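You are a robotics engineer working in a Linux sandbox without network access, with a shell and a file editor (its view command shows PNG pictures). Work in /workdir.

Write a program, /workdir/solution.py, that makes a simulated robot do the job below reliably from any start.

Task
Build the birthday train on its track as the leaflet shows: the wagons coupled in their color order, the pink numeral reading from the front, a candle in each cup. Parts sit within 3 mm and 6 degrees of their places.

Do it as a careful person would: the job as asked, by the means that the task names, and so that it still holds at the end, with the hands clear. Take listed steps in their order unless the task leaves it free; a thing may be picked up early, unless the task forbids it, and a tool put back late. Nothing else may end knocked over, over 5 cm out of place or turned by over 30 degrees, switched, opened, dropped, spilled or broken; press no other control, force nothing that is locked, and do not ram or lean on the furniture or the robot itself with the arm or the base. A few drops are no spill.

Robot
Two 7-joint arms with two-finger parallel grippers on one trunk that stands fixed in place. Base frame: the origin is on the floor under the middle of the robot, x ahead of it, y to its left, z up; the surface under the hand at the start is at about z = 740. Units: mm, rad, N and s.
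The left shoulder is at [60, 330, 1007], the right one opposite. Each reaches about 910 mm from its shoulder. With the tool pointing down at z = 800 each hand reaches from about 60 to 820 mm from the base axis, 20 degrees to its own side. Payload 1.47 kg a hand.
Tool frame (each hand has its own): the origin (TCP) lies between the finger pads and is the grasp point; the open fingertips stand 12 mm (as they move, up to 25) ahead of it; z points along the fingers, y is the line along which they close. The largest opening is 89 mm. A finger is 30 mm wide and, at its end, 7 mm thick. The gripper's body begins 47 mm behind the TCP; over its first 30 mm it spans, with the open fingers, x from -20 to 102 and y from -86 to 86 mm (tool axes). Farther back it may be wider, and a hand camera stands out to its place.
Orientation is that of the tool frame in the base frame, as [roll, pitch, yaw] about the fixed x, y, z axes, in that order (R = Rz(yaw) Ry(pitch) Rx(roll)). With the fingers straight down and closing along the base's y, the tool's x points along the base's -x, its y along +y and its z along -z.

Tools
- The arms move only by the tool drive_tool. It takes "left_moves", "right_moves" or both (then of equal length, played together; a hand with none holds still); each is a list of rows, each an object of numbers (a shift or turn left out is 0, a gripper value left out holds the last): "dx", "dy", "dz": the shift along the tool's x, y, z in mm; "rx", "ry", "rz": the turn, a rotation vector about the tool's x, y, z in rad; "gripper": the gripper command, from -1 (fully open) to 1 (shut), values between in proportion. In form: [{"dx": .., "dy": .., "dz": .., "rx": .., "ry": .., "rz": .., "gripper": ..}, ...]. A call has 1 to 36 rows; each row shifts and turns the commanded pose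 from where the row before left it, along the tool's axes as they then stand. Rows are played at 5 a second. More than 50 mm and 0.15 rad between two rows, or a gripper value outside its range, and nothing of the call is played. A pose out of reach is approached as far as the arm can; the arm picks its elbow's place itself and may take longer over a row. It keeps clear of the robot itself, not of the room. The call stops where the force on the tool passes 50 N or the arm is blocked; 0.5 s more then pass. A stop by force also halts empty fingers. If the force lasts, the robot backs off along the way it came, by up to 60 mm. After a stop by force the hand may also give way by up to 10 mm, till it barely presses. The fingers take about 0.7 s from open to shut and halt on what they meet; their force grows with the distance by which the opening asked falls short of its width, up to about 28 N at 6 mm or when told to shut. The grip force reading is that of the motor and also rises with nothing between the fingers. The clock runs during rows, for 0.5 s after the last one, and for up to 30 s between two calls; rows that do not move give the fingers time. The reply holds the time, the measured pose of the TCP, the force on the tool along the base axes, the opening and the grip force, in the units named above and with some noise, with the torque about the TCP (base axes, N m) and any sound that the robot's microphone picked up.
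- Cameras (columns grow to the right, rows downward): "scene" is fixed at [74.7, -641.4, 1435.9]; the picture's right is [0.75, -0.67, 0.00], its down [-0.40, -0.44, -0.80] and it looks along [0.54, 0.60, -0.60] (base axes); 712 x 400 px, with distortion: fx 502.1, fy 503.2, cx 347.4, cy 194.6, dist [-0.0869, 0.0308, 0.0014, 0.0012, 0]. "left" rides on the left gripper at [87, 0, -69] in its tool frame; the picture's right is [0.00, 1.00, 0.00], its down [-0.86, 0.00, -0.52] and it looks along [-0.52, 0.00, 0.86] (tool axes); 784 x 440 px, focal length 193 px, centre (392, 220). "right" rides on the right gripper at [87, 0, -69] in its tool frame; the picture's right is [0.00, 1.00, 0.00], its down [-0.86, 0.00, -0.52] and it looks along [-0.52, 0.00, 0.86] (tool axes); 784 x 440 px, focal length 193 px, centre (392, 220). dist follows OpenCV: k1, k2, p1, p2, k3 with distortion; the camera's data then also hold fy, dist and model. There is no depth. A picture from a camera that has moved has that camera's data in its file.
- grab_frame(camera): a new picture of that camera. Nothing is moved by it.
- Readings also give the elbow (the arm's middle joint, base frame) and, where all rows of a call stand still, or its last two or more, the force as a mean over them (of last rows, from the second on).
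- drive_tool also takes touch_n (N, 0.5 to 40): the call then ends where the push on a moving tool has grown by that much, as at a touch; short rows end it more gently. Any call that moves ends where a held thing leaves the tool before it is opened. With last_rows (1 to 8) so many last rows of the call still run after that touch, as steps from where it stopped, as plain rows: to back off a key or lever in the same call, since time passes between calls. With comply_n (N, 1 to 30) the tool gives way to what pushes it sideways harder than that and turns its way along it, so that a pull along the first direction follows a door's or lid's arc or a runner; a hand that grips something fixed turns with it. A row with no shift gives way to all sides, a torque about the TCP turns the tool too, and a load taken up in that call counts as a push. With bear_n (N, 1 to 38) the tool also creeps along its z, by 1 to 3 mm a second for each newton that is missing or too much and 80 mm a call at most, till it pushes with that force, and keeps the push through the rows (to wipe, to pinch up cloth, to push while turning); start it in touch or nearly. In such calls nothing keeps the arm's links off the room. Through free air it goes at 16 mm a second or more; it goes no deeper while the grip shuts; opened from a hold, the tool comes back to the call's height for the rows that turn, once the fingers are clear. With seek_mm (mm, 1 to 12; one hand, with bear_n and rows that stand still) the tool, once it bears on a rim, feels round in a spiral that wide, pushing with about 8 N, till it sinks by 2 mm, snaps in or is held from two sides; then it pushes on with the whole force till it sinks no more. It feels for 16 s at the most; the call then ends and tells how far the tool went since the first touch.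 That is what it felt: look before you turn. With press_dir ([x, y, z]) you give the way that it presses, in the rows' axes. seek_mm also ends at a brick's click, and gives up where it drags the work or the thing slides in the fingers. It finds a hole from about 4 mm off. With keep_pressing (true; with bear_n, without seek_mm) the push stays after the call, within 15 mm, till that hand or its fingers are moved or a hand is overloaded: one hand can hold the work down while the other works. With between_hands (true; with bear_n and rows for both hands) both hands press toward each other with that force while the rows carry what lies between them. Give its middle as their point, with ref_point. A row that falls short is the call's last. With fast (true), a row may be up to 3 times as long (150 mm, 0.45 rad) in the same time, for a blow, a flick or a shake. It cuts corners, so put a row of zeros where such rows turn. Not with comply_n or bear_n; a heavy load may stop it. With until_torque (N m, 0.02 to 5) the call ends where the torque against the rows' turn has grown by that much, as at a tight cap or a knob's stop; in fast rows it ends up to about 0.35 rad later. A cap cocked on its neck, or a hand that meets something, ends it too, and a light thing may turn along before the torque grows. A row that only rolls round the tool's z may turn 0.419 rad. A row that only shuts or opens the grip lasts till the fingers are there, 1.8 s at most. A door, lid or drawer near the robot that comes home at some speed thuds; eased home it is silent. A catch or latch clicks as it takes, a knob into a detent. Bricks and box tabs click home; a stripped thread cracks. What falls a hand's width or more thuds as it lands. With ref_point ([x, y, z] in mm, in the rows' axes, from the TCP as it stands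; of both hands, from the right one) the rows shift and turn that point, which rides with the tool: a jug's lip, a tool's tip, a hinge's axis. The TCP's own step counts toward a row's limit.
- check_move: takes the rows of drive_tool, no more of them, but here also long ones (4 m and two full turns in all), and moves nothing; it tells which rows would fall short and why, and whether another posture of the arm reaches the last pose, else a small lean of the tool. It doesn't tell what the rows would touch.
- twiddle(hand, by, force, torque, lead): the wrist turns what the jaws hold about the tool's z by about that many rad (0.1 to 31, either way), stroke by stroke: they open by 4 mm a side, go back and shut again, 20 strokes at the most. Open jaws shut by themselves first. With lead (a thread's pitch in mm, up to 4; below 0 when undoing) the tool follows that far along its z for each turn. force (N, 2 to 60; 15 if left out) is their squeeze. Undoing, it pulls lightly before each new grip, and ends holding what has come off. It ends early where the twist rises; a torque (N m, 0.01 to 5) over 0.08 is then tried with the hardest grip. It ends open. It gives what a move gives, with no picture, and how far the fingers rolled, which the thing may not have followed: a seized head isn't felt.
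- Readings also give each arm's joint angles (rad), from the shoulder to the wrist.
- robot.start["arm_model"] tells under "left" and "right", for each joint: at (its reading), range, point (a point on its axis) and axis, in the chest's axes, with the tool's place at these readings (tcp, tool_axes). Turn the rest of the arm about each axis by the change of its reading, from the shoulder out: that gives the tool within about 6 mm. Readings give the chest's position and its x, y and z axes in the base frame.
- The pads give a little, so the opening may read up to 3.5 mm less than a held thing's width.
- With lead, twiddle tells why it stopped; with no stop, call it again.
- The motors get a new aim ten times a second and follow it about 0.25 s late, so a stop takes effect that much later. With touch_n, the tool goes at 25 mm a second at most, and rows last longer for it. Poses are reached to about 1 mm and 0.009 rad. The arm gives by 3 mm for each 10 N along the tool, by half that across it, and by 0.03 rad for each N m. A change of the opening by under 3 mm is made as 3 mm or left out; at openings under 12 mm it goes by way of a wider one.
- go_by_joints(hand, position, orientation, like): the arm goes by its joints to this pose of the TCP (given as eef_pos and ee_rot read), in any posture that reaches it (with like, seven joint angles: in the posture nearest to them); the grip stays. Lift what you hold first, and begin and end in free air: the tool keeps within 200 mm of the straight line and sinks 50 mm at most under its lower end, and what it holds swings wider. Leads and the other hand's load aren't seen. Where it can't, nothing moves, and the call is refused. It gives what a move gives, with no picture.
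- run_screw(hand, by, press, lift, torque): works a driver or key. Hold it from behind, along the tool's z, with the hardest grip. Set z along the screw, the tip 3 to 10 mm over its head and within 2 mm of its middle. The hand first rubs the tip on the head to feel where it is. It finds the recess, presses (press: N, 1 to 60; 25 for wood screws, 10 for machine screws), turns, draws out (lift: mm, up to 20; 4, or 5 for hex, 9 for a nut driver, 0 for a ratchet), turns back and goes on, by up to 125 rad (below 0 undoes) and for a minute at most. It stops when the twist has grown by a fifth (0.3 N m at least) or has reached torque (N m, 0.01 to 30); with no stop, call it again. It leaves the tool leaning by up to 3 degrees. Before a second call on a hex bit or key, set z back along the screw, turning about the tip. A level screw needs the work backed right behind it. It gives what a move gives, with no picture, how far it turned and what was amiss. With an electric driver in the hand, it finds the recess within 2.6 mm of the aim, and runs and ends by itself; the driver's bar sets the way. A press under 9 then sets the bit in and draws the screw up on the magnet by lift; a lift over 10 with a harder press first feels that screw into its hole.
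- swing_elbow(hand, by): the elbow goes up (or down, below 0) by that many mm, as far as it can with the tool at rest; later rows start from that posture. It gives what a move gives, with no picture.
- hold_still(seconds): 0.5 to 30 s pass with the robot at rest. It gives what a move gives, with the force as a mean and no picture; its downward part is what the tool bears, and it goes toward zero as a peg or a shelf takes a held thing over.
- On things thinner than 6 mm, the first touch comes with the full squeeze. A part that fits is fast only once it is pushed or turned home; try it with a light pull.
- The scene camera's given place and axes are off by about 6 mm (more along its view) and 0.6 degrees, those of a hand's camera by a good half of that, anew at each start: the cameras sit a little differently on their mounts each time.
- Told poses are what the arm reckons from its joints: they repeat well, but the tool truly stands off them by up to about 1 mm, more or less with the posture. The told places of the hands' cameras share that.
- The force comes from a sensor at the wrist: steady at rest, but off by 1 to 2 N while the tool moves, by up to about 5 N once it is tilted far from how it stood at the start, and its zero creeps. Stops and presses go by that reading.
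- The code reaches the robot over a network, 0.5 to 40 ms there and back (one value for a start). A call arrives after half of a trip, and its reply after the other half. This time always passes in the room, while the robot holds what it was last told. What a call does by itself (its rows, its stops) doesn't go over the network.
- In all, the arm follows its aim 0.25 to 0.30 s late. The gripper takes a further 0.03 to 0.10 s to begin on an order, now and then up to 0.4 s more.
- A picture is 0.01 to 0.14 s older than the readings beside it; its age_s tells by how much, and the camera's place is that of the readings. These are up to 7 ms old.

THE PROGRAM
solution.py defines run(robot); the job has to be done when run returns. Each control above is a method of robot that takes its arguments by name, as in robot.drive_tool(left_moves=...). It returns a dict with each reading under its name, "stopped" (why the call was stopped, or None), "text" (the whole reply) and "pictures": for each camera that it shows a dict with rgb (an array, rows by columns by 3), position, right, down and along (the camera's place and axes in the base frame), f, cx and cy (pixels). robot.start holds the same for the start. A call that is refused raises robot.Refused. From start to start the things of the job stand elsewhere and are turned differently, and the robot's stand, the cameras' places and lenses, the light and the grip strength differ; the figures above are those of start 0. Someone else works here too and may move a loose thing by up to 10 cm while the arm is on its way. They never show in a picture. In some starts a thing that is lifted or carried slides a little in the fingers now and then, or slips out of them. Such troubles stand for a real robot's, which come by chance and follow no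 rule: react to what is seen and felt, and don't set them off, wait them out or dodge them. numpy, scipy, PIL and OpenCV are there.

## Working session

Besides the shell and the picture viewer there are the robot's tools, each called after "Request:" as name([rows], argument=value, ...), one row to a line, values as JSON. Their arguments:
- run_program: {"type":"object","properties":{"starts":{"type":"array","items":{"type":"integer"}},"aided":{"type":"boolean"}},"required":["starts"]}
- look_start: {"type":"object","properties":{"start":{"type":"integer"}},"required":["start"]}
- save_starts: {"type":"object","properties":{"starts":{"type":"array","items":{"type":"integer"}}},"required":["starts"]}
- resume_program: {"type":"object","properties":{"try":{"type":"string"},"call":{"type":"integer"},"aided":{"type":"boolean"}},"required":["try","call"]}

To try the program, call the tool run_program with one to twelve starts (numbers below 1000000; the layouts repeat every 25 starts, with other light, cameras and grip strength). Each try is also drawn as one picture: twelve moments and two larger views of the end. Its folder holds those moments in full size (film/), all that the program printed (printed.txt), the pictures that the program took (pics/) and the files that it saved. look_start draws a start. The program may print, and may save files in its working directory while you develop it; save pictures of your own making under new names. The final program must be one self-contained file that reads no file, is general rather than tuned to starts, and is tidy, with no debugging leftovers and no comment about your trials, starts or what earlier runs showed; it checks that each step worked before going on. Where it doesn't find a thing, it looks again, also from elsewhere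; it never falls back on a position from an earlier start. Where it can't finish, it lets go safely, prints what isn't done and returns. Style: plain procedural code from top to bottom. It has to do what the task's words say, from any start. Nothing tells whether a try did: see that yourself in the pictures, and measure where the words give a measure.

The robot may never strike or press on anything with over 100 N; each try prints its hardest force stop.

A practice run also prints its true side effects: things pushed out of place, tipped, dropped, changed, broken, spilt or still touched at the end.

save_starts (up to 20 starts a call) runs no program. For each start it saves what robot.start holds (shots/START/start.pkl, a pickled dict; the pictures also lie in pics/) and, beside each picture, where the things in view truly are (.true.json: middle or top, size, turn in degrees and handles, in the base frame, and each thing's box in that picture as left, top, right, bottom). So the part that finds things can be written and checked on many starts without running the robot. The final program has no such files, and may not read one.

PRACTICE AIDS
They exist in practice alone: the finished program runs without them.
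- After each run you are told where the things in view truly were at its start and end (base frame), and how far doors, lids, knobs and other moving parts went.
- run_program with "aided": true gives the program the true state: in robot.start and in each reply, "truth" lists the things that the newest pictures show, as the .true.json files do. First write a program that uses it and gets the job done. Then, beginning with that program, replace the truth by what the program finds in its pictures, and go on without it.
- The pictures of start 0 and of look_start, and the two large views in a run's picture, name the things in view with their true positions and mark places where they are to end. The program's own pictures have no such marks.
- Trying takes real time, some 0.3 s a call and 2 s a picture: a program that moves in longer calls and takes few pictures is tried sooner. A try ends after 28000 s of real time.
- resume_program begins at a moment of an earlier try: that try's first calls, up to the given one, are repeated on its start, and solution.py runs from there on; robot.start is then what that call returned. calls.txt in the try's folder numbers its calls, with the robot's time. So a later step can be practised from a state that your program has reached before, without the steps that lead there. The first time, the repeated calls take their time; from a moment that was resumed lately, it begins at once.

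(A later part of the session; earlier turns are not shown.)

Request:
run_program(starts=[3000,3001,3002,3003,3005,3006,3008,3010,3014,3017,3018,3019])

```text
start 3000: the program ran to its end; ended at 509 s after 306 calls; force stops 0; side effects: none; picture: runs/043_start3000/film.png
truly, at the start (base frame, mm): train track middle [528.0, 102.0, 768.0], turned -90.0 degrees; engine boiler middle [616.0, 468.0, 767.0], turned -146.0 degrees; smoke stack middle [481.0, 456.0, 755.0], turned -81.0 degrees; engine cab middle [387.0, 248.0, 763.0], turned -161.0 degrees; purple wagon middle [669.0, 193.0, 755.0], turned 96.0 degrees; blue wagon middle [751.0, 407.0, 755.0], turned -85.0 degrees; orange wagon middle [755.0, 257.0, 755.0], turned -88.0 degrees; number four middle [612.0, -371.0, 772.0], turned 24.0 degrees; candle cup middle [732.0, -25.0, 750.0], turned -101.0 degrees; birthday candle middle [753.0, -105.0, 781.0], turned -110.0 degrees; candle cup middle [671.0, -6.0, 750.0], turned -74.0 degrees; birthday candle middle [737.0, -152.0, 781.0], turned -110.0 degrees; candle cup middle [609.0, -205.0, 750.0], turned -95.0 degrees; birthday candle middle [720.0, -199.0, 781.0], turned -110.0 degrees; candle cup middle [547.0, -270.0, 750.0], turned -71.0 degrees; birthday candle middle [703.0, -247.0, 781.0], turned -110.0 degrees
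truly, at the end (base frame, mm): train track middle [528.0, 102.0, 768.0], turned -90.0 degrees; engine boiler middle [528.0, 288.0, 801.0], turned -89.0 degrees; smoke stack middle [528.0, 301.0, 832.0], turned 85.0 degrees; engine cab middle [528.0, 234.0, 805.0], turned 90.0 degrees; purple wagon middle [528.0, 153.0, 767.0], turned -90.0 degrees; blue wagon middle [528.0, 52.0, 767.0], turned -89.0 degrees; orange wagon middle [529.0, -51.0, 767.0], turned -90.0 degrees; number four middle [528.0, 152.0, 806.0], turned -90.0 degrees; candle cup middle [528.0, 29.0, 784.0], turned -39.0 degrees; birthday candle middle [528.0, 73.0, 814.0], turned -14.0 degrees; candle cup middle [528.0, 73.0, 784.0], turned 174.0 degrees; birthday candle middle [528.0, 29.0, 814.0], turned 16.0 degrees; candle cup middle [529.0, -29.0, 784.0], turned 103.0 degrees; birthday candle middle [529.0, -29.0, 814.0], turned 90.0 degrees; candle cup middle [529.0, -73.0, 784.0], turned -158.0 degrees; birthday candle middle [529.0, -73.0, 814.0], turned 90.0 degrees
The train is built.

start 3001: the program ran to its end; ended at 504 s after 303 calls; force stops 0; side effects: none; picture: runs/043_start3001/film.png
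truly, at the start (base frame, mm): train track middle [504.0, -24.0, 768.0], turned -95.0 degrees; engine boiler middle [637.0, 501.0, 767.0], turned 90.0 degrees; smoke stack middle [412.0, 180.0, 755.0], turned 172.0 degrees; engine cab middle [609.0, 383.0, 763.0], turned 104.0 degrees; purple wagon middle [628.0, 188.0, 755.0], turned 71.0 degrees; blue wagon middle [714.0, 330.0, 755.0], turned -96.0 degrees; orange wagon middle [747.0, 161.0, 755.0], turned -88.0 degrees; number four middle [541.0, -374.0, 772.0], turned 15.0 degrees; candle cup middle [636.0, -124.0, 750.0], turned 106.0 degrees; birthday candle middle [751.0, -74.0, 781.0], turned -101.0 degrees; candle cup middle [591.0, -239.0, 750.0], turned 86.0 degrees; birthday candle middle [742.0, -123.0, 781.0], turned -101.0 degrees; candle cup middle [641.0, -254.0, 750.0], turned 113.0 degrees; birthday candle middle [732.0, -172.0, 781.0], turned -101.0 degrees; candle cup middle [706.0, -287.0, 750.0], turned -53.0 degrees; birthday candle middle [723.0, -221.0, 781.0], turned -101.0 degrees
truly, at the end (base frame, mm): train track middle [504.0, -24.0, 768.0], turned -95.0 degrees; engine boiler middle [520.0, 161.0, 801.0], turned -95.0 degrees; smoke stack middle [521.0, 175.0, 832.0], turned 153.0 degrees; engine cab middle [516.0, 107.0, 805.0], turned 85.0 degrees; purple wagon middle [509.0, 26.0, 767.0], turned -95.0 degrees; blue wagon middle [500.0, -76.0, 767.0], turned -95.0 degrees; orange wagon middle [492.0, -177.0, 767.0], turned -95.0 degrees; number four middle [509.0, 24.0, 806.0], turned -95.0 degrees; candle cup middle [502.0, -55.0, 784.0], turned -5.0 degrees; birthday candle middle [490.0, -198.0, 814.0], turned 145.0 degrees; candle cup middle [498.0, -99.0, 784.0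], turned 20.0 degrees; birthday candle middle [502.0, -55.0, 814.0], turned -50.0 degrees; candle cup middle [494.0, -156.0, 784.0], turned 47.0 degrees; birthday candle middle [498.0, -99.0, 814.0], turned -80.0 degrees; candle cup middle [490.0, -199.0, 784.0], turned 91.0 degrees; birthday candle middle [494.0, -156.0, 814.0], turned -80.0 degrees
The train is built.

start 3002: the program ran to its end; ended at 564 s after 340 calls; force stops 0; side effects: none; picture: runs/043_start3002/film.png
truly, at the start (base frame, mm): train track middle [485.0, 108.0, 768.0], turned -92.0 degrees; engine boiler middle [584.0, 419.0, 767.0], turned -93.0 degrees; smoke stack middle [642.0, 533.0, 755.0], turned 38.0 degrees; engine cab middle [359.0, 302.0, 763.0], turned 159.0 degrees; purple wagon middle [640.0, 290.0, 755.0], turned -87.0 degrees; blue wagon middle [712.0, 445.0, 755.0], turned -86.0 degrees; orange wagon middle [731.0, 248.0, 755.0], turned -88.0 degrees; number four middle [643.0, 190.0, 772.0], turned -108.0 degrees; candle cup middle [615.0, -19.0, 750.0], turned -124.0 degrees; birthday candle middle [682.0, -78.0, 781.0], turned -89.0 degrees; candle cup middle [571.0, -153.0, 750.0], turned -151.0 degrees; birthday candle middle [683.0, -128.0, 781.0], turned -89.0 degrees; candle cup middle [563.0, -239.0, 750.0], turned 87.0 degrees; birthday candle middle [684.0, -178.0, 781.0], turned -89.0 degrees; candle cup middle [600.0, -309.0, 750.0], turned -75.0 degrees; birthday candle middle [685.0, -228.0, 781.0], turned -89.0 degrees
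truly, at the end (base frame, mm): train track middle [485.0, 108.0, 768.0], turned -92.0 degrees; engine boiler middle [492.0, 294.0, 801.0], turned -92.0 degrees; smoke stack middle [493.0, 306.0, 832.0], turned -114.0 degrees; engine cab middle [490.0, 240.0, 805.0], turned 178.0 degrees; purple wagon middle [487.0, 159.0, 767.0], turned -92.0 degrees; blue wagon middle [483.0, 56.0, 767.0], turned -92.0 degrees; orange wagon middle [478.0, -45.0, 767.0], turned -93.0 degrees; number four middle [486.0, 158.0, 806.0], turned -92.0 degrees; candle cup middle [483.0, 78.0, 784.0], turned 127.0 degrees; birthday candle middle [483.0, 78.0, 814.0], turned 119.0 degrees; candle cup middle [482.0, 34.0, 784.0], turned -10.0 degrees; birthday candle middle [481.0, 34.0, 814.0], turned -76.0 degrees; candle cup middle [479.0, -23.0, 784.0], turned 80.0 degrees; birthday candle middle [479.0, -23.0, 814.0], turned -79.0 degrees; candle cup middle [477.0, -67.0, 784.0], turned 156.0 degrees; birthday candle middle [477.0, -67.0, 814.0], turned -93.0 degrees
purple wagon: it slipped out of the fingers
The train is built.

start 3003: the program ran to its end; ended at 619 s after 350 calls; force stops 0; side effects: none; picture: runs/043_start3003/film.png
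truly, at the start (base frame, mm): train track middle [535.0, 0.0, 768.0], turned -90.0 degrees; engine boiler middle [421.0, -14.0, 767.0], turned -159.0 degrees; smoke stack middle [702.0, 394.0, 755.0], turned -114.0 degrees; engine cab middle [592.0, 479.0, 763.0], turned 26.0 degrees; purple wagon middle [639.0, 109.0, 755.0], turned -72.0 degrees; blue wagon middle [610.0, 360.0, 755.0], turned -66.0 degrees; orange wagon middle [744.0, 113.0, 755.0], turned -100.0 degrees; number four middle [377.0, -260.0, 772.0], turned -25.0 degrees; candle cup middle [651.0, -51.0, 750.0], turned -68.0 degrees; birthday candle middle [751.0, -129.0, 781.0], turned -100.0 degrees; candle cup middle [669.0, -193.0, 750.0], turned 69.0 degrees; birthday candle middle [742.0, -178.0, 781.0], turned -100.0 degrees; candle cup middle [644.0, -309.0, 750.0], turned -88.0 degrees; birthday candle middle [733.0, -228.0, 781.0], turned -100.0 degrees; candle cup middle [601.0, -305.0, 750.0], turned 166.0 degrees; birthday candle middle [724.0, -277.0, 781.0], turned -100.0 degrees
truly, at the end (base frame, mm): train track middle [535.0, 0.0, 768.0], turned -90.0 degrees; engine boiler middle [535.0, 186.0, 801.0], turned -90.0 degrees; smoke stack middle [536.0, 199.0, 832.0], turned 80.0 degrees; engine cab middle [535.0, 132.0, 805.0], turned 0.0 degrees; purple wagon middle [534.0, 51.0, 767.0], turned -90.0 degrees; blue wagon middle [535.0, -51.0, 767.0], turned -89.0 degrees; orange wagon middle [535.0, -151.0, 767.0], turned -91.0 degrees; number four middle [534.0, 50.0, 806.0], turned -90.0 degrees; candle cup middle [535.0, -30.0, 784.0], turned -157.0 degrees; birthday candle middle [535.0, -30.0, 814.0], turned -44.0 degrees; candle cup middle [536.0, -73.0, 784.0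], turned -140.0 degrees; birthday candle middle [536.0, -74.0, 814.0], turned -14.0 degrees; candle cup middle [535.0, -174.0, 784.0], turned 111.0 degrees; birthday candle middle [535.0, -131.0, 814.0], turned -157.0 degrees; candle cup middle [535.0, -130.0, 784.0], turned 136.0 degrees; birthday candle middle [535.0, -174.0, 814.0], turned 179.0 degrees
numeral: it slipped out of the fingers
numeral: its place is not as expected
The train is built.

start 3005: the program ran to its end; ended at 671 s after 386 calls; force stops 0; side effects: none; picture: runs/043_start3005/film.png
truly, at the start (base frame, mm): train track middle [460.0, -76.0, 768.0], turned -178.0 degrees; engine boiler middle [725.0, 215.0, 767.0], turned 4.0 degrees; smoke stack middle [409.0, 56.0, 755.0], turned 88.0 degrees; engine cab middle [475.0, 206.0, 763.0], turned 10.0 degrees; purple wagon middle [652.0, 111.0, 755.0], turned -76.0 degrees; blue wagon middle [743.0, 318.0, 755.0], turned -146.0 degrees; orange wagon middle [745.0, 121.0, 755.0], turned -92.0 degrees; number four middle [433.0, -446.0, 772.0], turned -73.0 degrees; candle cup middle [505.0, -246.0, 750.0], turned -109.0 degrees; birthday candle middle [711.0, -165.0, 781.0], turned -86.0 degrees; candle cup middle [548.0, -323.0, 750.0], turned -59.0 degrees; birthday candle middle [714.0, -215.0, 781.0], turned -86.0 degrees; candle cup middle [608.0, -279.0, 750.0], turned -41.0 degrees; birthday candle middle [718.0, -265.0, 781.0], turned -86.0 degrees; candle cup middle [746.0, -406.0, 750.0], turned -115.0 degrees; birthday candle middle [721.0, -314.0, 781.0], turned -86.0 degrees
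truly, at the end (base frame, mm): train track middle [460.0, -76.0, 768.0], turned -178.0 degrees; engine boiler middle [645.0, -71.0, 801.0], turned -179.0 degrees; smoke stack middle [659.0, -71.0, 832.0], turned -150.0 degrees; engine cab middle [591.0, -72.0, 805.0], turned 91.0 degrees; purple wagon middle [511.0, -74.0, 767.0], turned -178.0 degrees; blue wagon middle [408.0, -76.0, 767.0], turned -178.0 degrees; orange wagon middle [306.0, -80.0, 767.0], turned -177.0 degrees; number four middle [510.0, -73.0, 806.0], turned -178.0 degrees; candle cup middle [429.0, -76.0, 784.0], turned 103.0 degrees; birthday candle middle [429.0, -76.0, 814.0], turned -119.0 degrees; candle cup middle [385.0, -76.0, 784.0], turned -101.0 degrees; birthday candle middle [385.0, -76.0, 814.0], turned 167.0 degrees; candle cup middle [327.0, -79.0, 784.0], turned 138.0 degrees; birthday candle middle [327.0, -78.0, 814.0], turned -163.0 degrees; candle cup middle [284.0, -80.0, 784.0], turned -174.0 degrees; birthday candle middle [284.0, -80.0, 814.0], turned -161.0 degrees
The train is built.

start 3006: the program ran to its end; ended at 589 s after 347 calls; force stops 0; side effects: none; picture: runs/043_start3006/film.png
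truly, at the start (base frame, mm): train track middle [540.0, 2.0, 768.0], turned -91.0 degrees; engine boiler middle [512.0, 300.0, 767.0], turned -116.0 degrees; smoke stack middle [336.0, 222.0, 755.0], turned -44.0 degrees; engine cab middle [633.0, 21.0, 763.0], turned 43.0 degrees; purple wagon middle [655.0, 158.0, 755.0], turned -99.0 degrees; blue wagon middle [788.0, 347.0, 755.0], turned 47.0 degrees; orange wagon middle [741.0, 167.0, 755.0], turned -95.0 degrees; number four middle [376.0, -129.0, 772.0], turned 173.0 degrees; candle cup middle [662.0, -85.0, 750.0], turned -127.0 degrees; birthday candle middle [717.0, -203.0, 781.0], turned -86.0 degrees; candle cup middle [664.0, -228.0, 750.0], turned 54.0 degrees; birthday candle middle [721.0, -252.0, 781.0], turned -86.0 degrees; candle cup middle [550.0, -322.0, 750.0], turned -111.0 degrees; birthday candle middle [724.0, -302.0, 781.0], turned -86.0 degrees; candle cup middle [561.0, -402.0, 750.0], turned -52.0 degrees; birthday candle middle [728.0, -352.0, 781.0], turned -86.0 degrees
truly, at the end (base frame, mm): train track middle [540.0, 2.0, 768.0], turned -91.0 degrees; engine boiler middle [543.0, 188.0, 801.0], turned -91.0 degrees; smoke stack middle [544.0, 201.0, 832.0], turned -92.0 degrees; engine cab middle [542.0, 134.0, 805.0], turned 89.0 degrees; purple wagon middle [541.0, 53.0, 767.0], turned -91.0 degrees; blue wagon middle [539.0, -50.0, 767.0], turned -91.0 degrees; orange wagon middle [537.0, -152.0, 767.0], turned -92.0 degrees; number four middle [541.0, 52.0, 806.0], turned -92.0 degrees; candle cup middle [540.0, -28.0, 784.0], turned 158.0 degrees; birthday candle middle [540.0, -28.0, 814.0], turned -121.0 degrees; candle cup middle [539.0, -72.0, 784.0], turned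 -51.0 degrees; birthday candle middle [539.0, -72.0, 814.0], turned 164.0 degrees; candle cup middle [538.0, -130.0, 784.0], turned 142.0 degrees; birthday candle middle [538.0, -130.0, 814.0], turned -153.0 degrees; candle cup middle [536.0, -174.0, 784.0], turned -131.0 degrees; birthday candle middle [536.0, -174.0, 814.0], turned 178.0 degrees
orange wagon: it slipped out of the fingers
The train is built.

start 3008: the program ran to its end; ended at 515 s after 310 calls; force stops 0; side effects: none; picture: runs/043_start3008/film.png
truly, at the start (base frame, mm): train track middle [462.0, 115.0, 768.0], turned -89.0 degrees; engine boiler middle [529.0, 553.0, 767.0], turned -76.0 degrees; smoke stack middle [341.0, 367.0, 755.0], turned -114.0 degrees; engine cab middle [677.0, 269.0, 763.0], turned 176.0 degrees; purple wagon middle [577.0, 165.0, 755.0], turned -73.0 degrees; blue wagon middle [765.0, 521.0, 755.0], turned -73.0 degrees; orange wagon middle [745.0, 262.0, 755.0], turned -88.0 degrees; number four middle [863.0, -160.0, 772.0], turned -42.0 degrees; candle cup middle [694.0, -22.0, 750.0], turned -124.0 degrees; birthday candle middle [733.0, -88.0, 781.0], turned -90.0 degrees; candle cup middle [541.0, -196.0, 750.0], turned 18.0 degrees; birthday candle middle [734.0, -138.0, 781.0], turned -90.0 degrees; candle cup middle [551.0, -250.0, 750.0], turned -58.0 degrees; birthday candle middle [734.0, -188.0, 781.0], turned -90.0 degrees; candle cup middle [623.0, -284.0, 750.0], turned -7.0 degrees; birthday candle middle [734.0, -238.0, 781.0], turned -90.0 degrees
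truly, at the end (base frame, mm): train track middle [462.0, 115.0, 768.0], turned -89.0 degrees; engine boiler middle [460.0, 301.0, 801.0], turned -89.0 degrees; smoke stack middle [460.0, 315.0, 832.0], turned 70.0 degrees; engine cab middle [460.0, 248.0, 805.0], turned 1.0 degrees; purple wagon middle [462.0, 166.0, 767.0], turned -89.0 degrees; blue wagon middle [464.0, 64.0, 767.0], turned -89.0 degrees; orange wagon middle [466.0, -37.0, 767.0], turned -89.0 degrees; number four middle [462.0, 165.0, 806.0], turned -89.0 degrees; candle cup middle [463.0, 85.0, 784.0], turned 99.0 degrees; birthday candle middle [463.0, 85.0, 814.0], turned 31.0 degrees; candle cup middle [464.0, 41.0, 784.0], turned -141.0 degrees; birthday candle middle [464.0, 41.0, 814.0], turned 46.0 degrees; candle cup middle [466.0, -16.0, 784.0], turned -140.0 degrees; birthday candle middle [466.0, -16.0, 814.0], turned 47.0 degrees; candle cup middle [466.0, -59.0, 784.0], turned -67.0 degrees; birthday candle middle [466.0, -59.0, 814.0], turned 166.0 degrees
The train is built.

start 3010: the program ran to its end; ended at 536 s after 331 calls; force stops 0; side effects: none; picture: runs/043_start3010/film.png
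truly, at the start (base frame, mm): train track middle [507.0, 33.0, 768.0], turned -89.0 degrees; engine boiler middle [669.0, 74.0, 767.0], turned 132.0 degrees; smoke stack middle [336.0, 225.0, 755.0], turned 114.0 degrees; engine cab middle [441.0, 424.0, 763.0], turned -147.0 degrees; purple wagon middle [639.0, 237.0, 755.0], turned -138.0 degrees; blue wagon middle [683.0, 389.0, 755.0], turned 98.0 degrees; orange wagon middle [743.0, 196.0, 755.0], turned 89.0 degrees; number four middle [375.0, -57.0, 772.0], turned 11.0 degrees; candle cup middle [717.0, -86.0, 750.0], turned -102.0 degrees; birthday candle middle [770.0, -169.0, 781.0], turned -115.0 degrees; candle cup middle [661.0, -101.0, 750.0], turned -63.0 degrees; birthday candle middle [749.0, -214.0, 781.0], turned -115.0 degrees; candle cup middle [630.0, -208.0, 750.0], turned 24.0 degrees; birthday candle middle [728.0, -260.0, 781.0], turned -115.0 degrees; candle cup middle [564.0, -269.0, 750.0], turned -29.0 degrees; birthday candle middle [707.0, -305.0, 781.0], turned -115.0 degrees
truly, at the end (base frame, mm): train track middle [507.0, 33.0, 768.0], turned -89.0 degrees; engine boiler middle [504.0, 219.0, 801.0], turned -89.0 degrees; smoke stack middle [504.0, 232.0, 832.0], turned 85.0 degrees; engine cab middle [505.0, 165.0, 805.0], turned 91.0 degrees; purple wagon middle [506.0, 84.0, 767.0], turned -89.0 degrees; blue wagon middle [508.0, -18.0, 767.0], turned -89.0 degrees; orange wagon middle [510.0, -120.0, 767.0], turned -89.0 degrees; number four middle [506.0, 84.0, 806.0], turned -89.0 degrees; candle cup middle [510.0, -143.0, 784.0], turned 49.0 degrees; birthday candle middle [507.0, 4.0, 814.0], turned -29.0 degrees; candle cup middle [507.0, 4.0, 784.0], turned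 -110.0 degrees; birthday candle middle [508.0, -40.0, 814.0], turned 16.0 degrees; candle cup middle [507.0, -40.0, 784.0], turned -66.0 degrees; birthday candle middle [509.0, -99.0, 814.0], turned 121.0 degrees; candle cup middle [509.0, -99.0, 784.0], turned -110.0 degrees; birthday candle middle [510.0, -142.0, 814.0], turned 122.0 degrees
The train is built.

start 3014: the program ran to its end; ended at 714 s after 442 calls; force stops 0; side effects: none; picture: runs/043_start3014/film.png
truly, at the start (base frame, mm): train track middle [516.0, 76.0, 768.0], turned -90.0 degrees; engine boiler middle [403.0, 261.0, 767.0], turned -44.0 degrees; smoke stack middle [729.0, 291.0, 755.0], turned 140.0 degrees; engine cab middle [518.0, 413.0, 763.0], turned -87.0 degrees; purple wagon middle [659.0, 219.0, 755.0], turned -83.0 degrees; blue wagon middle [671.0, 415.0, 755.0], turned 137.0 degrees; orange wagon middle [744.0, 195.0, 755.0], turned -87.0 degrees; number four middle [654.0, -47.0, 772.0], turned 84.0 degrees; candle cup middle [685.0, 48.0, 750.0], turned -76.0 degrees; birthday candle middle [678.0, -115.0, 781.0], turned -84.0 degrees; candle cup middle [607.0, -3.0, 750.0], turned -126.0 degrees; birthday candle middle [683.0, -165.0, 781.0], turned -84.0 degrees; candle cup middle [604.0, -131.0, 750.0], turned -76.0 degrees; birthday candle middle [688.0, -214.0, 781.0], turned -84.0 degrees; candle cup middle [568.0, -277.0, 750.0], turned -76.0 degrees; birthday candle middle [693.0, -264.0, 781.0], turned -84.0 degrees
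truly, at the end (base frame, mm): train track middle [516.0, 76.0, 768.0], turned -90.0 degrees; engine boiler middle [515.0, 263.0, 801.0], turned -90.0 degrees; smoke stack middle [515.0, 276.0, 832.0], turned 94.0 degrees; engine cab middle [515.0, 208.0, 805.0], turned 90.0 degrees; purple wagon middle [516.0, 127.0, 767.0], turned -90.0 degrees; blue wagon middle [516.0, 24.0, 767.0], turned -90.0 degrees; orange wagon middle [517.0, -78.0, 767.0], turned -89.0 degrees; number four middle [516.0, 127.0, 806.0], turned -90.0 degrees; candle cup middle [517.0, -56.0, 784.0], turned 134.0 degrees; birthday candle middle [516.0, 46.0, 814.0], turned -61.0 degrees; candle cup middle [516.0, 46.0, 784.0], turned 54.0 degrees; birthday candle middle [516.0, 2.0, 814.0], turned -180.0 degrees; candle cup middle [516.0, 2.0, 784.0], turned 69.0 degrees; birthday candle middle [517.0, -55.0, 814.0], turned -164.0 degrees; candle cup middle [517.0, -100.0, 784.0], turned -180.0 degrees; birthday candle middle [517.0, -100.0, 814.0], turned -180.0 degrees
numeral: it does not go in
The train is built.

start 3017: the program ran to its end; ended at 581 s after 340 calls; force stops 0; side effects: none; picture: runs/043_start3017/film.png
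truly, at the start (base frame, mm): train track middle [492.0, -13.0, 768.0], turned -81.0 degrees; engine boiler middle [444.0, 292.0, 767.0], turned 89.0 degrees; smoke stack middle [596.0, 302.0, 755.0], turned 29.0 degrees; engine cab middle [585.0, 472.0, 763.0], turned 177.0 degrees; purple wagon middle [686.0, 71.0, 755.0], turned -122.0 degrees; blue wagon middle [712.0, 392.0, 755.0], turned 20.0 degrees; orange wagon middle [752.0, 239.0, 755.0], turned -95.0 degrees; number four middle [362.0, -248.0, 772.0], turned -34.0 degrees; candle cup middle [672.0, -142.0, 750.0], turned -103.0 degrees; birthday candle middle [752.0, -234.0, 781.0], turned -112.0 degrees; candle cup middle [565.0, -292.0, 750.0], turned -130.0 degrees; birthday candle middle [733.0, -280.0, 781.0], turned -112.0 degrees; candle cup middle [618.0, -186.0, 750.0], turned -96.0 degrees; birthday candle middle [714.0, -326.0, 781.0], turned -112.0 degrees; candle cup middle [603.0, -421.0, 750.0], turned -127.0 degrees; birthday candle middle [695.0, -372.0, 781.0], turned -112.0 degrees
truly, at the end (base frame, mm): train track middle [492.0, -13.0, 768.0], turned -81.0 degrees; engine boiler middle [465.0, 170.0, 801.0], turned -81.0 degrees; smoke stack middle [463.0, 183.0, 832.0], turned -54.0 degrees; engine cab middle [473.0, 117.0, 805.0], turned -171.0 degrees; purple wagon middle [485.0, 37.0, 767.0], turned -82.0 degrees; blue wagon middle [500.0, -66.0, 767.0], turned -82.0 degrees; orange wagon middle [515.0, -167.0, 767.0], turned -81.0 degrees; number four middle [485.0, 36.0, 806.0], turned -81.0 degrees; candle cup middle [503.0, -87.0, 784.0], turned 119.0 degrees; birthday candle middle [496.0, -44.0, 814.0], turned -82.0 degrees; candle cup middle [512.0, -145.0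, 784.0], turned 90.0 degrees; birthday candle middle [503.0, -87.0, 814.0], turned 174.0 degrees; candle cup middle [496.0, -44.0, 784.0], turned 121.0 degrees; birthday candle middle [511.0, -145.0, 814.0], turned 174.0 degrees; candle cup middle [518.0, -189.0, 784.0], turned -74.0 degrees; birthday candle middle [518.0, -189.0, 814.0], turned 174.0 degrees
The train is built.

start 3018: the program ran to its end; ended at 590 s after 357 calls; force stops 0; side effects: none; picture: runs/043_start3018/film.png
truly, at the start (base frame, mm): train track middle [496.0, 66.0, 768.0], turned -86.0 degrees; engine boiler middle [625.0, 318.0, 767.0], turned -124.0 degrees; smoke stack middle [651.0, 390.0, 755.0], turned 48.0 degrees; engine cab middle [465.0, 386.0, 763.0], turned 17.0 degrees; purple wagon middle [628.0, 148.0, 755.0], turned -116.0 degrees; blue wagon middle [765.0, 334.0, 755.0], turned -101.0 degrees; orange wagon middle [752.0, 123.0, 755.0], turned -95.0 degrees; number four middle [761.0, -363.0, 772.0], turned -102.0 degrees; candle cup middle [606.0, -152.0, 750.0], turned -63.0 degrees; birthday candle middle [746.0, -137.0, 781.0], turned -100.0 degrees; candle cup middle [615.0, -203.0, 750.0], turned -62.0 degrees; birthday candle middle [737.0, -186.0, 781.0], turned -100.0 degrees; candle cup middle [582.0, -302.0, 750.0], turned -150.0 degrees; birthday candle middle [728.0, -235.0, 781.0], turned -100.0 degrees; candle cup middle [548.0, -253.0, 750.0], turned -67.0 degrees; birthday candle middle [719.0, -284.0, 781.0], turned -100.0 degrees
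truly, at the end (base frame, mm): train track middle [496.0, 66.0, 768.0], turned -86.0 degrees; engine boiler middle [483.0, 251.0, 801.0], turned -86.0 degrees; smoke stack middle [483.0, 264.0, 832.0], turned 5.0 degrees; engine cab middle [487.0, 198.0, 805.0], turned 4.0 degrees; purple wagon middle [493.0, 116.0, 767.0], turned -86.0 degrees; blue wagon middle [500.0, 15.0, 767.0], turned -86.0 degrees; orange wagon middle [507.0, -87.0, 767.0], turned -86.0 degrees; number four middle [493.0, 116.0, 806.0], turned -86.0 degrees; candle cup middle [499.0, 36.0, 784.0], turned -119.0 degrees; birthday candle middle [499.0, 35.0, 814.0], turned 4.0 degrees; candle cup middle [501.0, -8.0, 784.0], turned -134.0 degrees; birthday candle middle [502.0, -9.0, 814.0], turned -41.0 degrees; candle cup middle [509.0, -109.0, 784.0], turned 79.0 degrees; birthday candle middle [506.0, -65.0, 814.0], turned 138.0 degrees; candle cup middle [506.0, -65.0, 784.0], turned 104.0 degrees; birthday candle middle [509.0, -109.0, 814.0], turned 139.0 degrees
The train is built.

start 3019: the program ran to its end; ended at 673 s after 385 calls; force stops 0; side effects: none; picture: runs/043_start3019/film.png
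truly, at the start (base frame, mm): train track middle [501.0, -45.0, 768.0], turned -90.0 degrees; engine boiler middle [479.0, 316.0, 767.0], turned -30.0 degrees; smoke stack middle [592.0, -27.0, 755.0], turned 177.0 degrees; engine cab middle [393.0, 187.0, 763.0], turned -137.0 degrees; purple wagon middle [649.0, 183.0, 755.0], turned -93.0 degrees; blue wagon middle [665.0, 326.0, 755.0], turned -85.0 degrees; orange wagon middle [743.0, 90.0, 755.0], turned -87.0 degrees; number four middle [612.0, -446.0, 772.0], turned -19.0 degrees; candle cup middle [631.0, -203.0, 750.0], turned -125.0 degrees; birthday candle middle [759.0, -241.0, 781.0], turned -91.0 degrees; candle cup middle [625.0, -253.0, 750.0], turned -74.0 degrees; birthday candle middle [758.0, -291.0, 781.0], turned -91.0 degrees; candle cup middle [550.0, -347.0, 750.0], turned -67.0 degrees; birthday candle middle [757.0, -341.0, 781.0], turned -91.0 degrees; candle cup middle [605.0, -389.0, 750.0], turned 67.0 degrees; birthday candle middle [756.0, -391.0, 781.0], turned -91.0 degrees
truly, at the end (base frame, mm): train track middle [501.0, -45.0, 768.0], turned -90.0 degrees; engine boiler middle [500.0, 142.0, 801.0], turned -90.0 degrees; smoke stack middle [500.0, 155.0, 832.0], turned 157.0 degrees; engine cab middle [500.0, 88.0, 805.0], turned 90.0 degrees; purple wagon middle [501.0, 6.0, 767.0], turned -89.0 degrees; blue wagon middle [502.0, -96.0, 767.0], turned -89.0 degrees; orange wagon middle [503.0, -199.0, 767.0], turned -90.0 degrees; number four middle [501.0, 5.0, 806.0], turned -89.0 degrees; candle cup middle [502.0, -75.0, 784.0], turned -110.0 degrees; birthday candle middle [502.0, -74.0, 814.0], turned -59.0 degrees; candle cup middle [502.0, -119.0, 784.0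], turned -155.0 degrees; birthday candle middle [502.0, -119.0, 814.0], turned -59.0 degrees; candle cup middle [503.0, -177.0, 784.0], turned -126.0 degrees; birthday candle middle [504.0, -177.0, 814.0], turned -60.0 degrees; candle cup middle [504.0, -221.0, 784.0], turned 83.0 degrees; birthday candle middle [504.0, -221.0, 814.0], turned 60.0 degrees
smoke stack: it is no longer there
blue wagon: it slipped out of the fingers
orange wagon: it slipped out of the fingers
The train is built.
```

```bash
cd /workdir && md5sum solution.py final_v3.py && head -c 600 end027.txt && cat > end043.txt <<'E'
[(3000,(528,102,-90),[(528,288,801,-89),(528,301,832,85),(528,234,805,90),(528,153,767,-90),(528,52,767,-89),(529,-51,767,-90),(528,152,806,-90)],[(528,29),(528,73),(529,-29),(529,-73)],[(528,73),(528,29),(529,-29),(529,-73)]),
(3001,(504,-24,-95),[(520,161,801,-95),(521,175,832,153),(516,107,805,85),(509,26,767,-95),(500,-76,767,-95),(492,-177,767,-95),(509,24,806,-95)],[(502,-55),(498,-99),(494,-156),(490,-199)],[(490,-198),(502,-55),(498,-99),(494,-156)]),
(3002,(485,108,-92),[(492,294,801,-92),(493,306,832,-114),(490,240,805,178),(487,159,767,-92),(483,56,767,-92),(478,-45,767,-93),(486,158,806,-92)],[(483,78),(482,34),(479,-23),(477,-67)],[(483,78),(481,34),(479,-23),(477,-67)]),
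(3003,(535,0,-90),[(535,186,801,-90),(536,199,832,80),(535,132,805,0),(534,51,767,-90),(535,-51,767,-89),(535,-151,767,-91),(534,50,806,-90)],[(535,-30),(536,-73),(535,-174),(535,-130)],[(535,-30),(536,-74),(535,-131),(535,-174)]),
(3005,(460,-76,-178),[(645,-71,801,-179),(659,-71,832,-150),(591,-72,805,91),(511,-74,767,-178),(408,-76,767,-178),(306,-80,767,-177),(510,-73,806,-178)],[(429,-76),(385,-76),(327,-79),(284,-80)],[(429,-76),(385,-76),(327,-78),(284,-80)]),
(3006,(540,2,-91),[(543,188,801,-91),(544,201,832,-92),(542,134,805,89),(541,53,767,-91),(539,-50,767,-91),(537,-152,767,-92),(541,52,806,-92)],[(540,-28),(539,-72),(538,-130),(536,-174)],[(540,-28),(539,-72),(538,-130),(536,-174)]),
(3008,(462,115,-89),[(460,301,801,-89),(460,315,832,70),(460,248,805,1),(462,166,767,-89),(464,64,767,-89),(466,-37,767,-89),(462,165,806,-89)],[(463,85),(464,41),(466,-16),(466,-59)],[(463,85),(464,41),(466,-16),(466,-59)]),
(3010,(507,33,-89),[(504,219,801,-89),(504,232,832,85),(505,165,805,91),(506,84,767,-89),(508,-18,767,-89),(510,-120,767,-89),(506,84,806,-89)],[(510,-143),(507,4),(507,-40),(509,-99)],[(507,4),(508,-40),(509,-99),(510,-142)]),
(3014,(516,76,-90),[(515,263,801,-90),(515,276,832,94),(515,208,805,90),(516,127,767,-90),(516,24,767,-90),(517,-78,767,-89),(516,127,806,-90)],[(517,-56),(516,46),(516,2),(517,-100)],[(516,46),(516,2),(517,-55),(517,-100)]),
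(3017,(492,-13,-81),[(465,170,801,-81),(463,183,832,-54),(473,117,805,-171),(485,37,767,-82),(500,-66,767,-82),(515,-167,767,-81),(485,36,806,-81)],[(503,-87),(512,-145),(496,-44),(518,-189)],[(496,-44),(503,-87),(511,-145),(518,-189)]),
(3018,(496,66,-86),[(483,251,801,-86),(483,264,832,5),(487,198,805,4),(493,116,767,-86),(500,15,767,-86),(507,-87,767,-86),(493,116,806,-86)],[(499,36),(501,-8),(509,-109),(506,-65)],[(499,35),(502,-9),(506,-65),(509,-109)]),
(3019,(501,-45,-90),[(500,142,801,-90),(500,155,832,157),(500,88,805,90),(501,6,767,-89),(502,-96,767,-89),(503,-199,767,-90),(501,5,806,-89)],[(502,-75),(502,-119),(503,-177),(504,-221)],[(502,-74),(502,-119),(504,-177),(504,-221)])]
E
echo; python3 measure.py end043.txt; for d in runs/043_*; do echo $d: $(cat $d/printed.txt | tr '\n' '|'); done
```

```text
4ed320749fc2b6ad991e9f5ae0b77c56  solution.py
4ed320749fc2b6ad991e9f5ae0b77c56  final_v3.py
[(1000,(528,102,-90),[(528,289,801,-90),(528,302,832,0),(528,235,805,180),(528,152,767,-90),(529,51,767,-90),(529,-52,767,-90),(529,151,806,-90)],[(529,-75),(528,72),(528,29),(528,-31)],[(528,72),(528,29),(528,-31),(529,-75)]),
(1002,(485,108,-92),[(492,294,801,-92),(493,308,832,0),(490,240,805,88),(487,158,767,-92),(484,57,767,-92),(480,-46,767,-92),(487,158,806,-92)],[(485,79),(482,35),(480,-24),(479,-68)],[(484,79),(482,35),(480,-24),(479,-68)]),
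(1005,(460,-76,-178),[(646,-71,801,-178),(660,-71,832,0),(592,-72,805,92),(512,-75,767,-179),(409,-77,767,-179),(306,-79,767,-178),(511,-75,806,-1
3000 worst cup3 1.4 mm; worst turn 1 deg
3001 worst numeral 2.1 mm; worst turn 0 deg
3002 worst cup4 1.4 mm; worst turn 1 deg
3003 worst cup4 2.0 mm; worst turn 1 deg
3005 worst cup2 2.2 mm; worst turn 1 deg
3006 worst orange 1.1 mm; worst turn 1 deg
3008 worst cup4 2.8 mm; worst turn 0 deg
3010 worst cup2 1.5 mm; worst turn 0 deg
3014 worst candle3 1.0 mm; worst turn 1 deg
3017 worst orange 2.7 mm; worst turn 1 deg
3018 worst candle2 1.5 mm; worst turn 0 deg
3019 worst candle3 2.3 mm; worst turn 1 deg
runs/043_start3000: The train is built.|
runs/043_start3001: The train is built.|
runs/043_start3002: purple wagon: it slipped out of the fingers|The train is built.|
runs/043_start3003: numeral: it slipped out of the fingers|numeral: its place is not as expected|The train is built.|
runs/043_start3005: The train is built.|
runs/043_start3006: orange wagon: it slipped out of the fingers|The train is built.|
runs/043_start3008: The train is built.|
runs/043_start3010: The train is built.|
runs/043_start3014: numeral: it does not go in|The train is built.|
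runs/043_start3017: The train is built.|
runs/043_start3018: The train is built.|
runs/043_start3019: smoke stack: it is no longer there|blue wagon: it slipped out of the fingers|orange wagon: it slipped out of the fingers|The train is built.|
```

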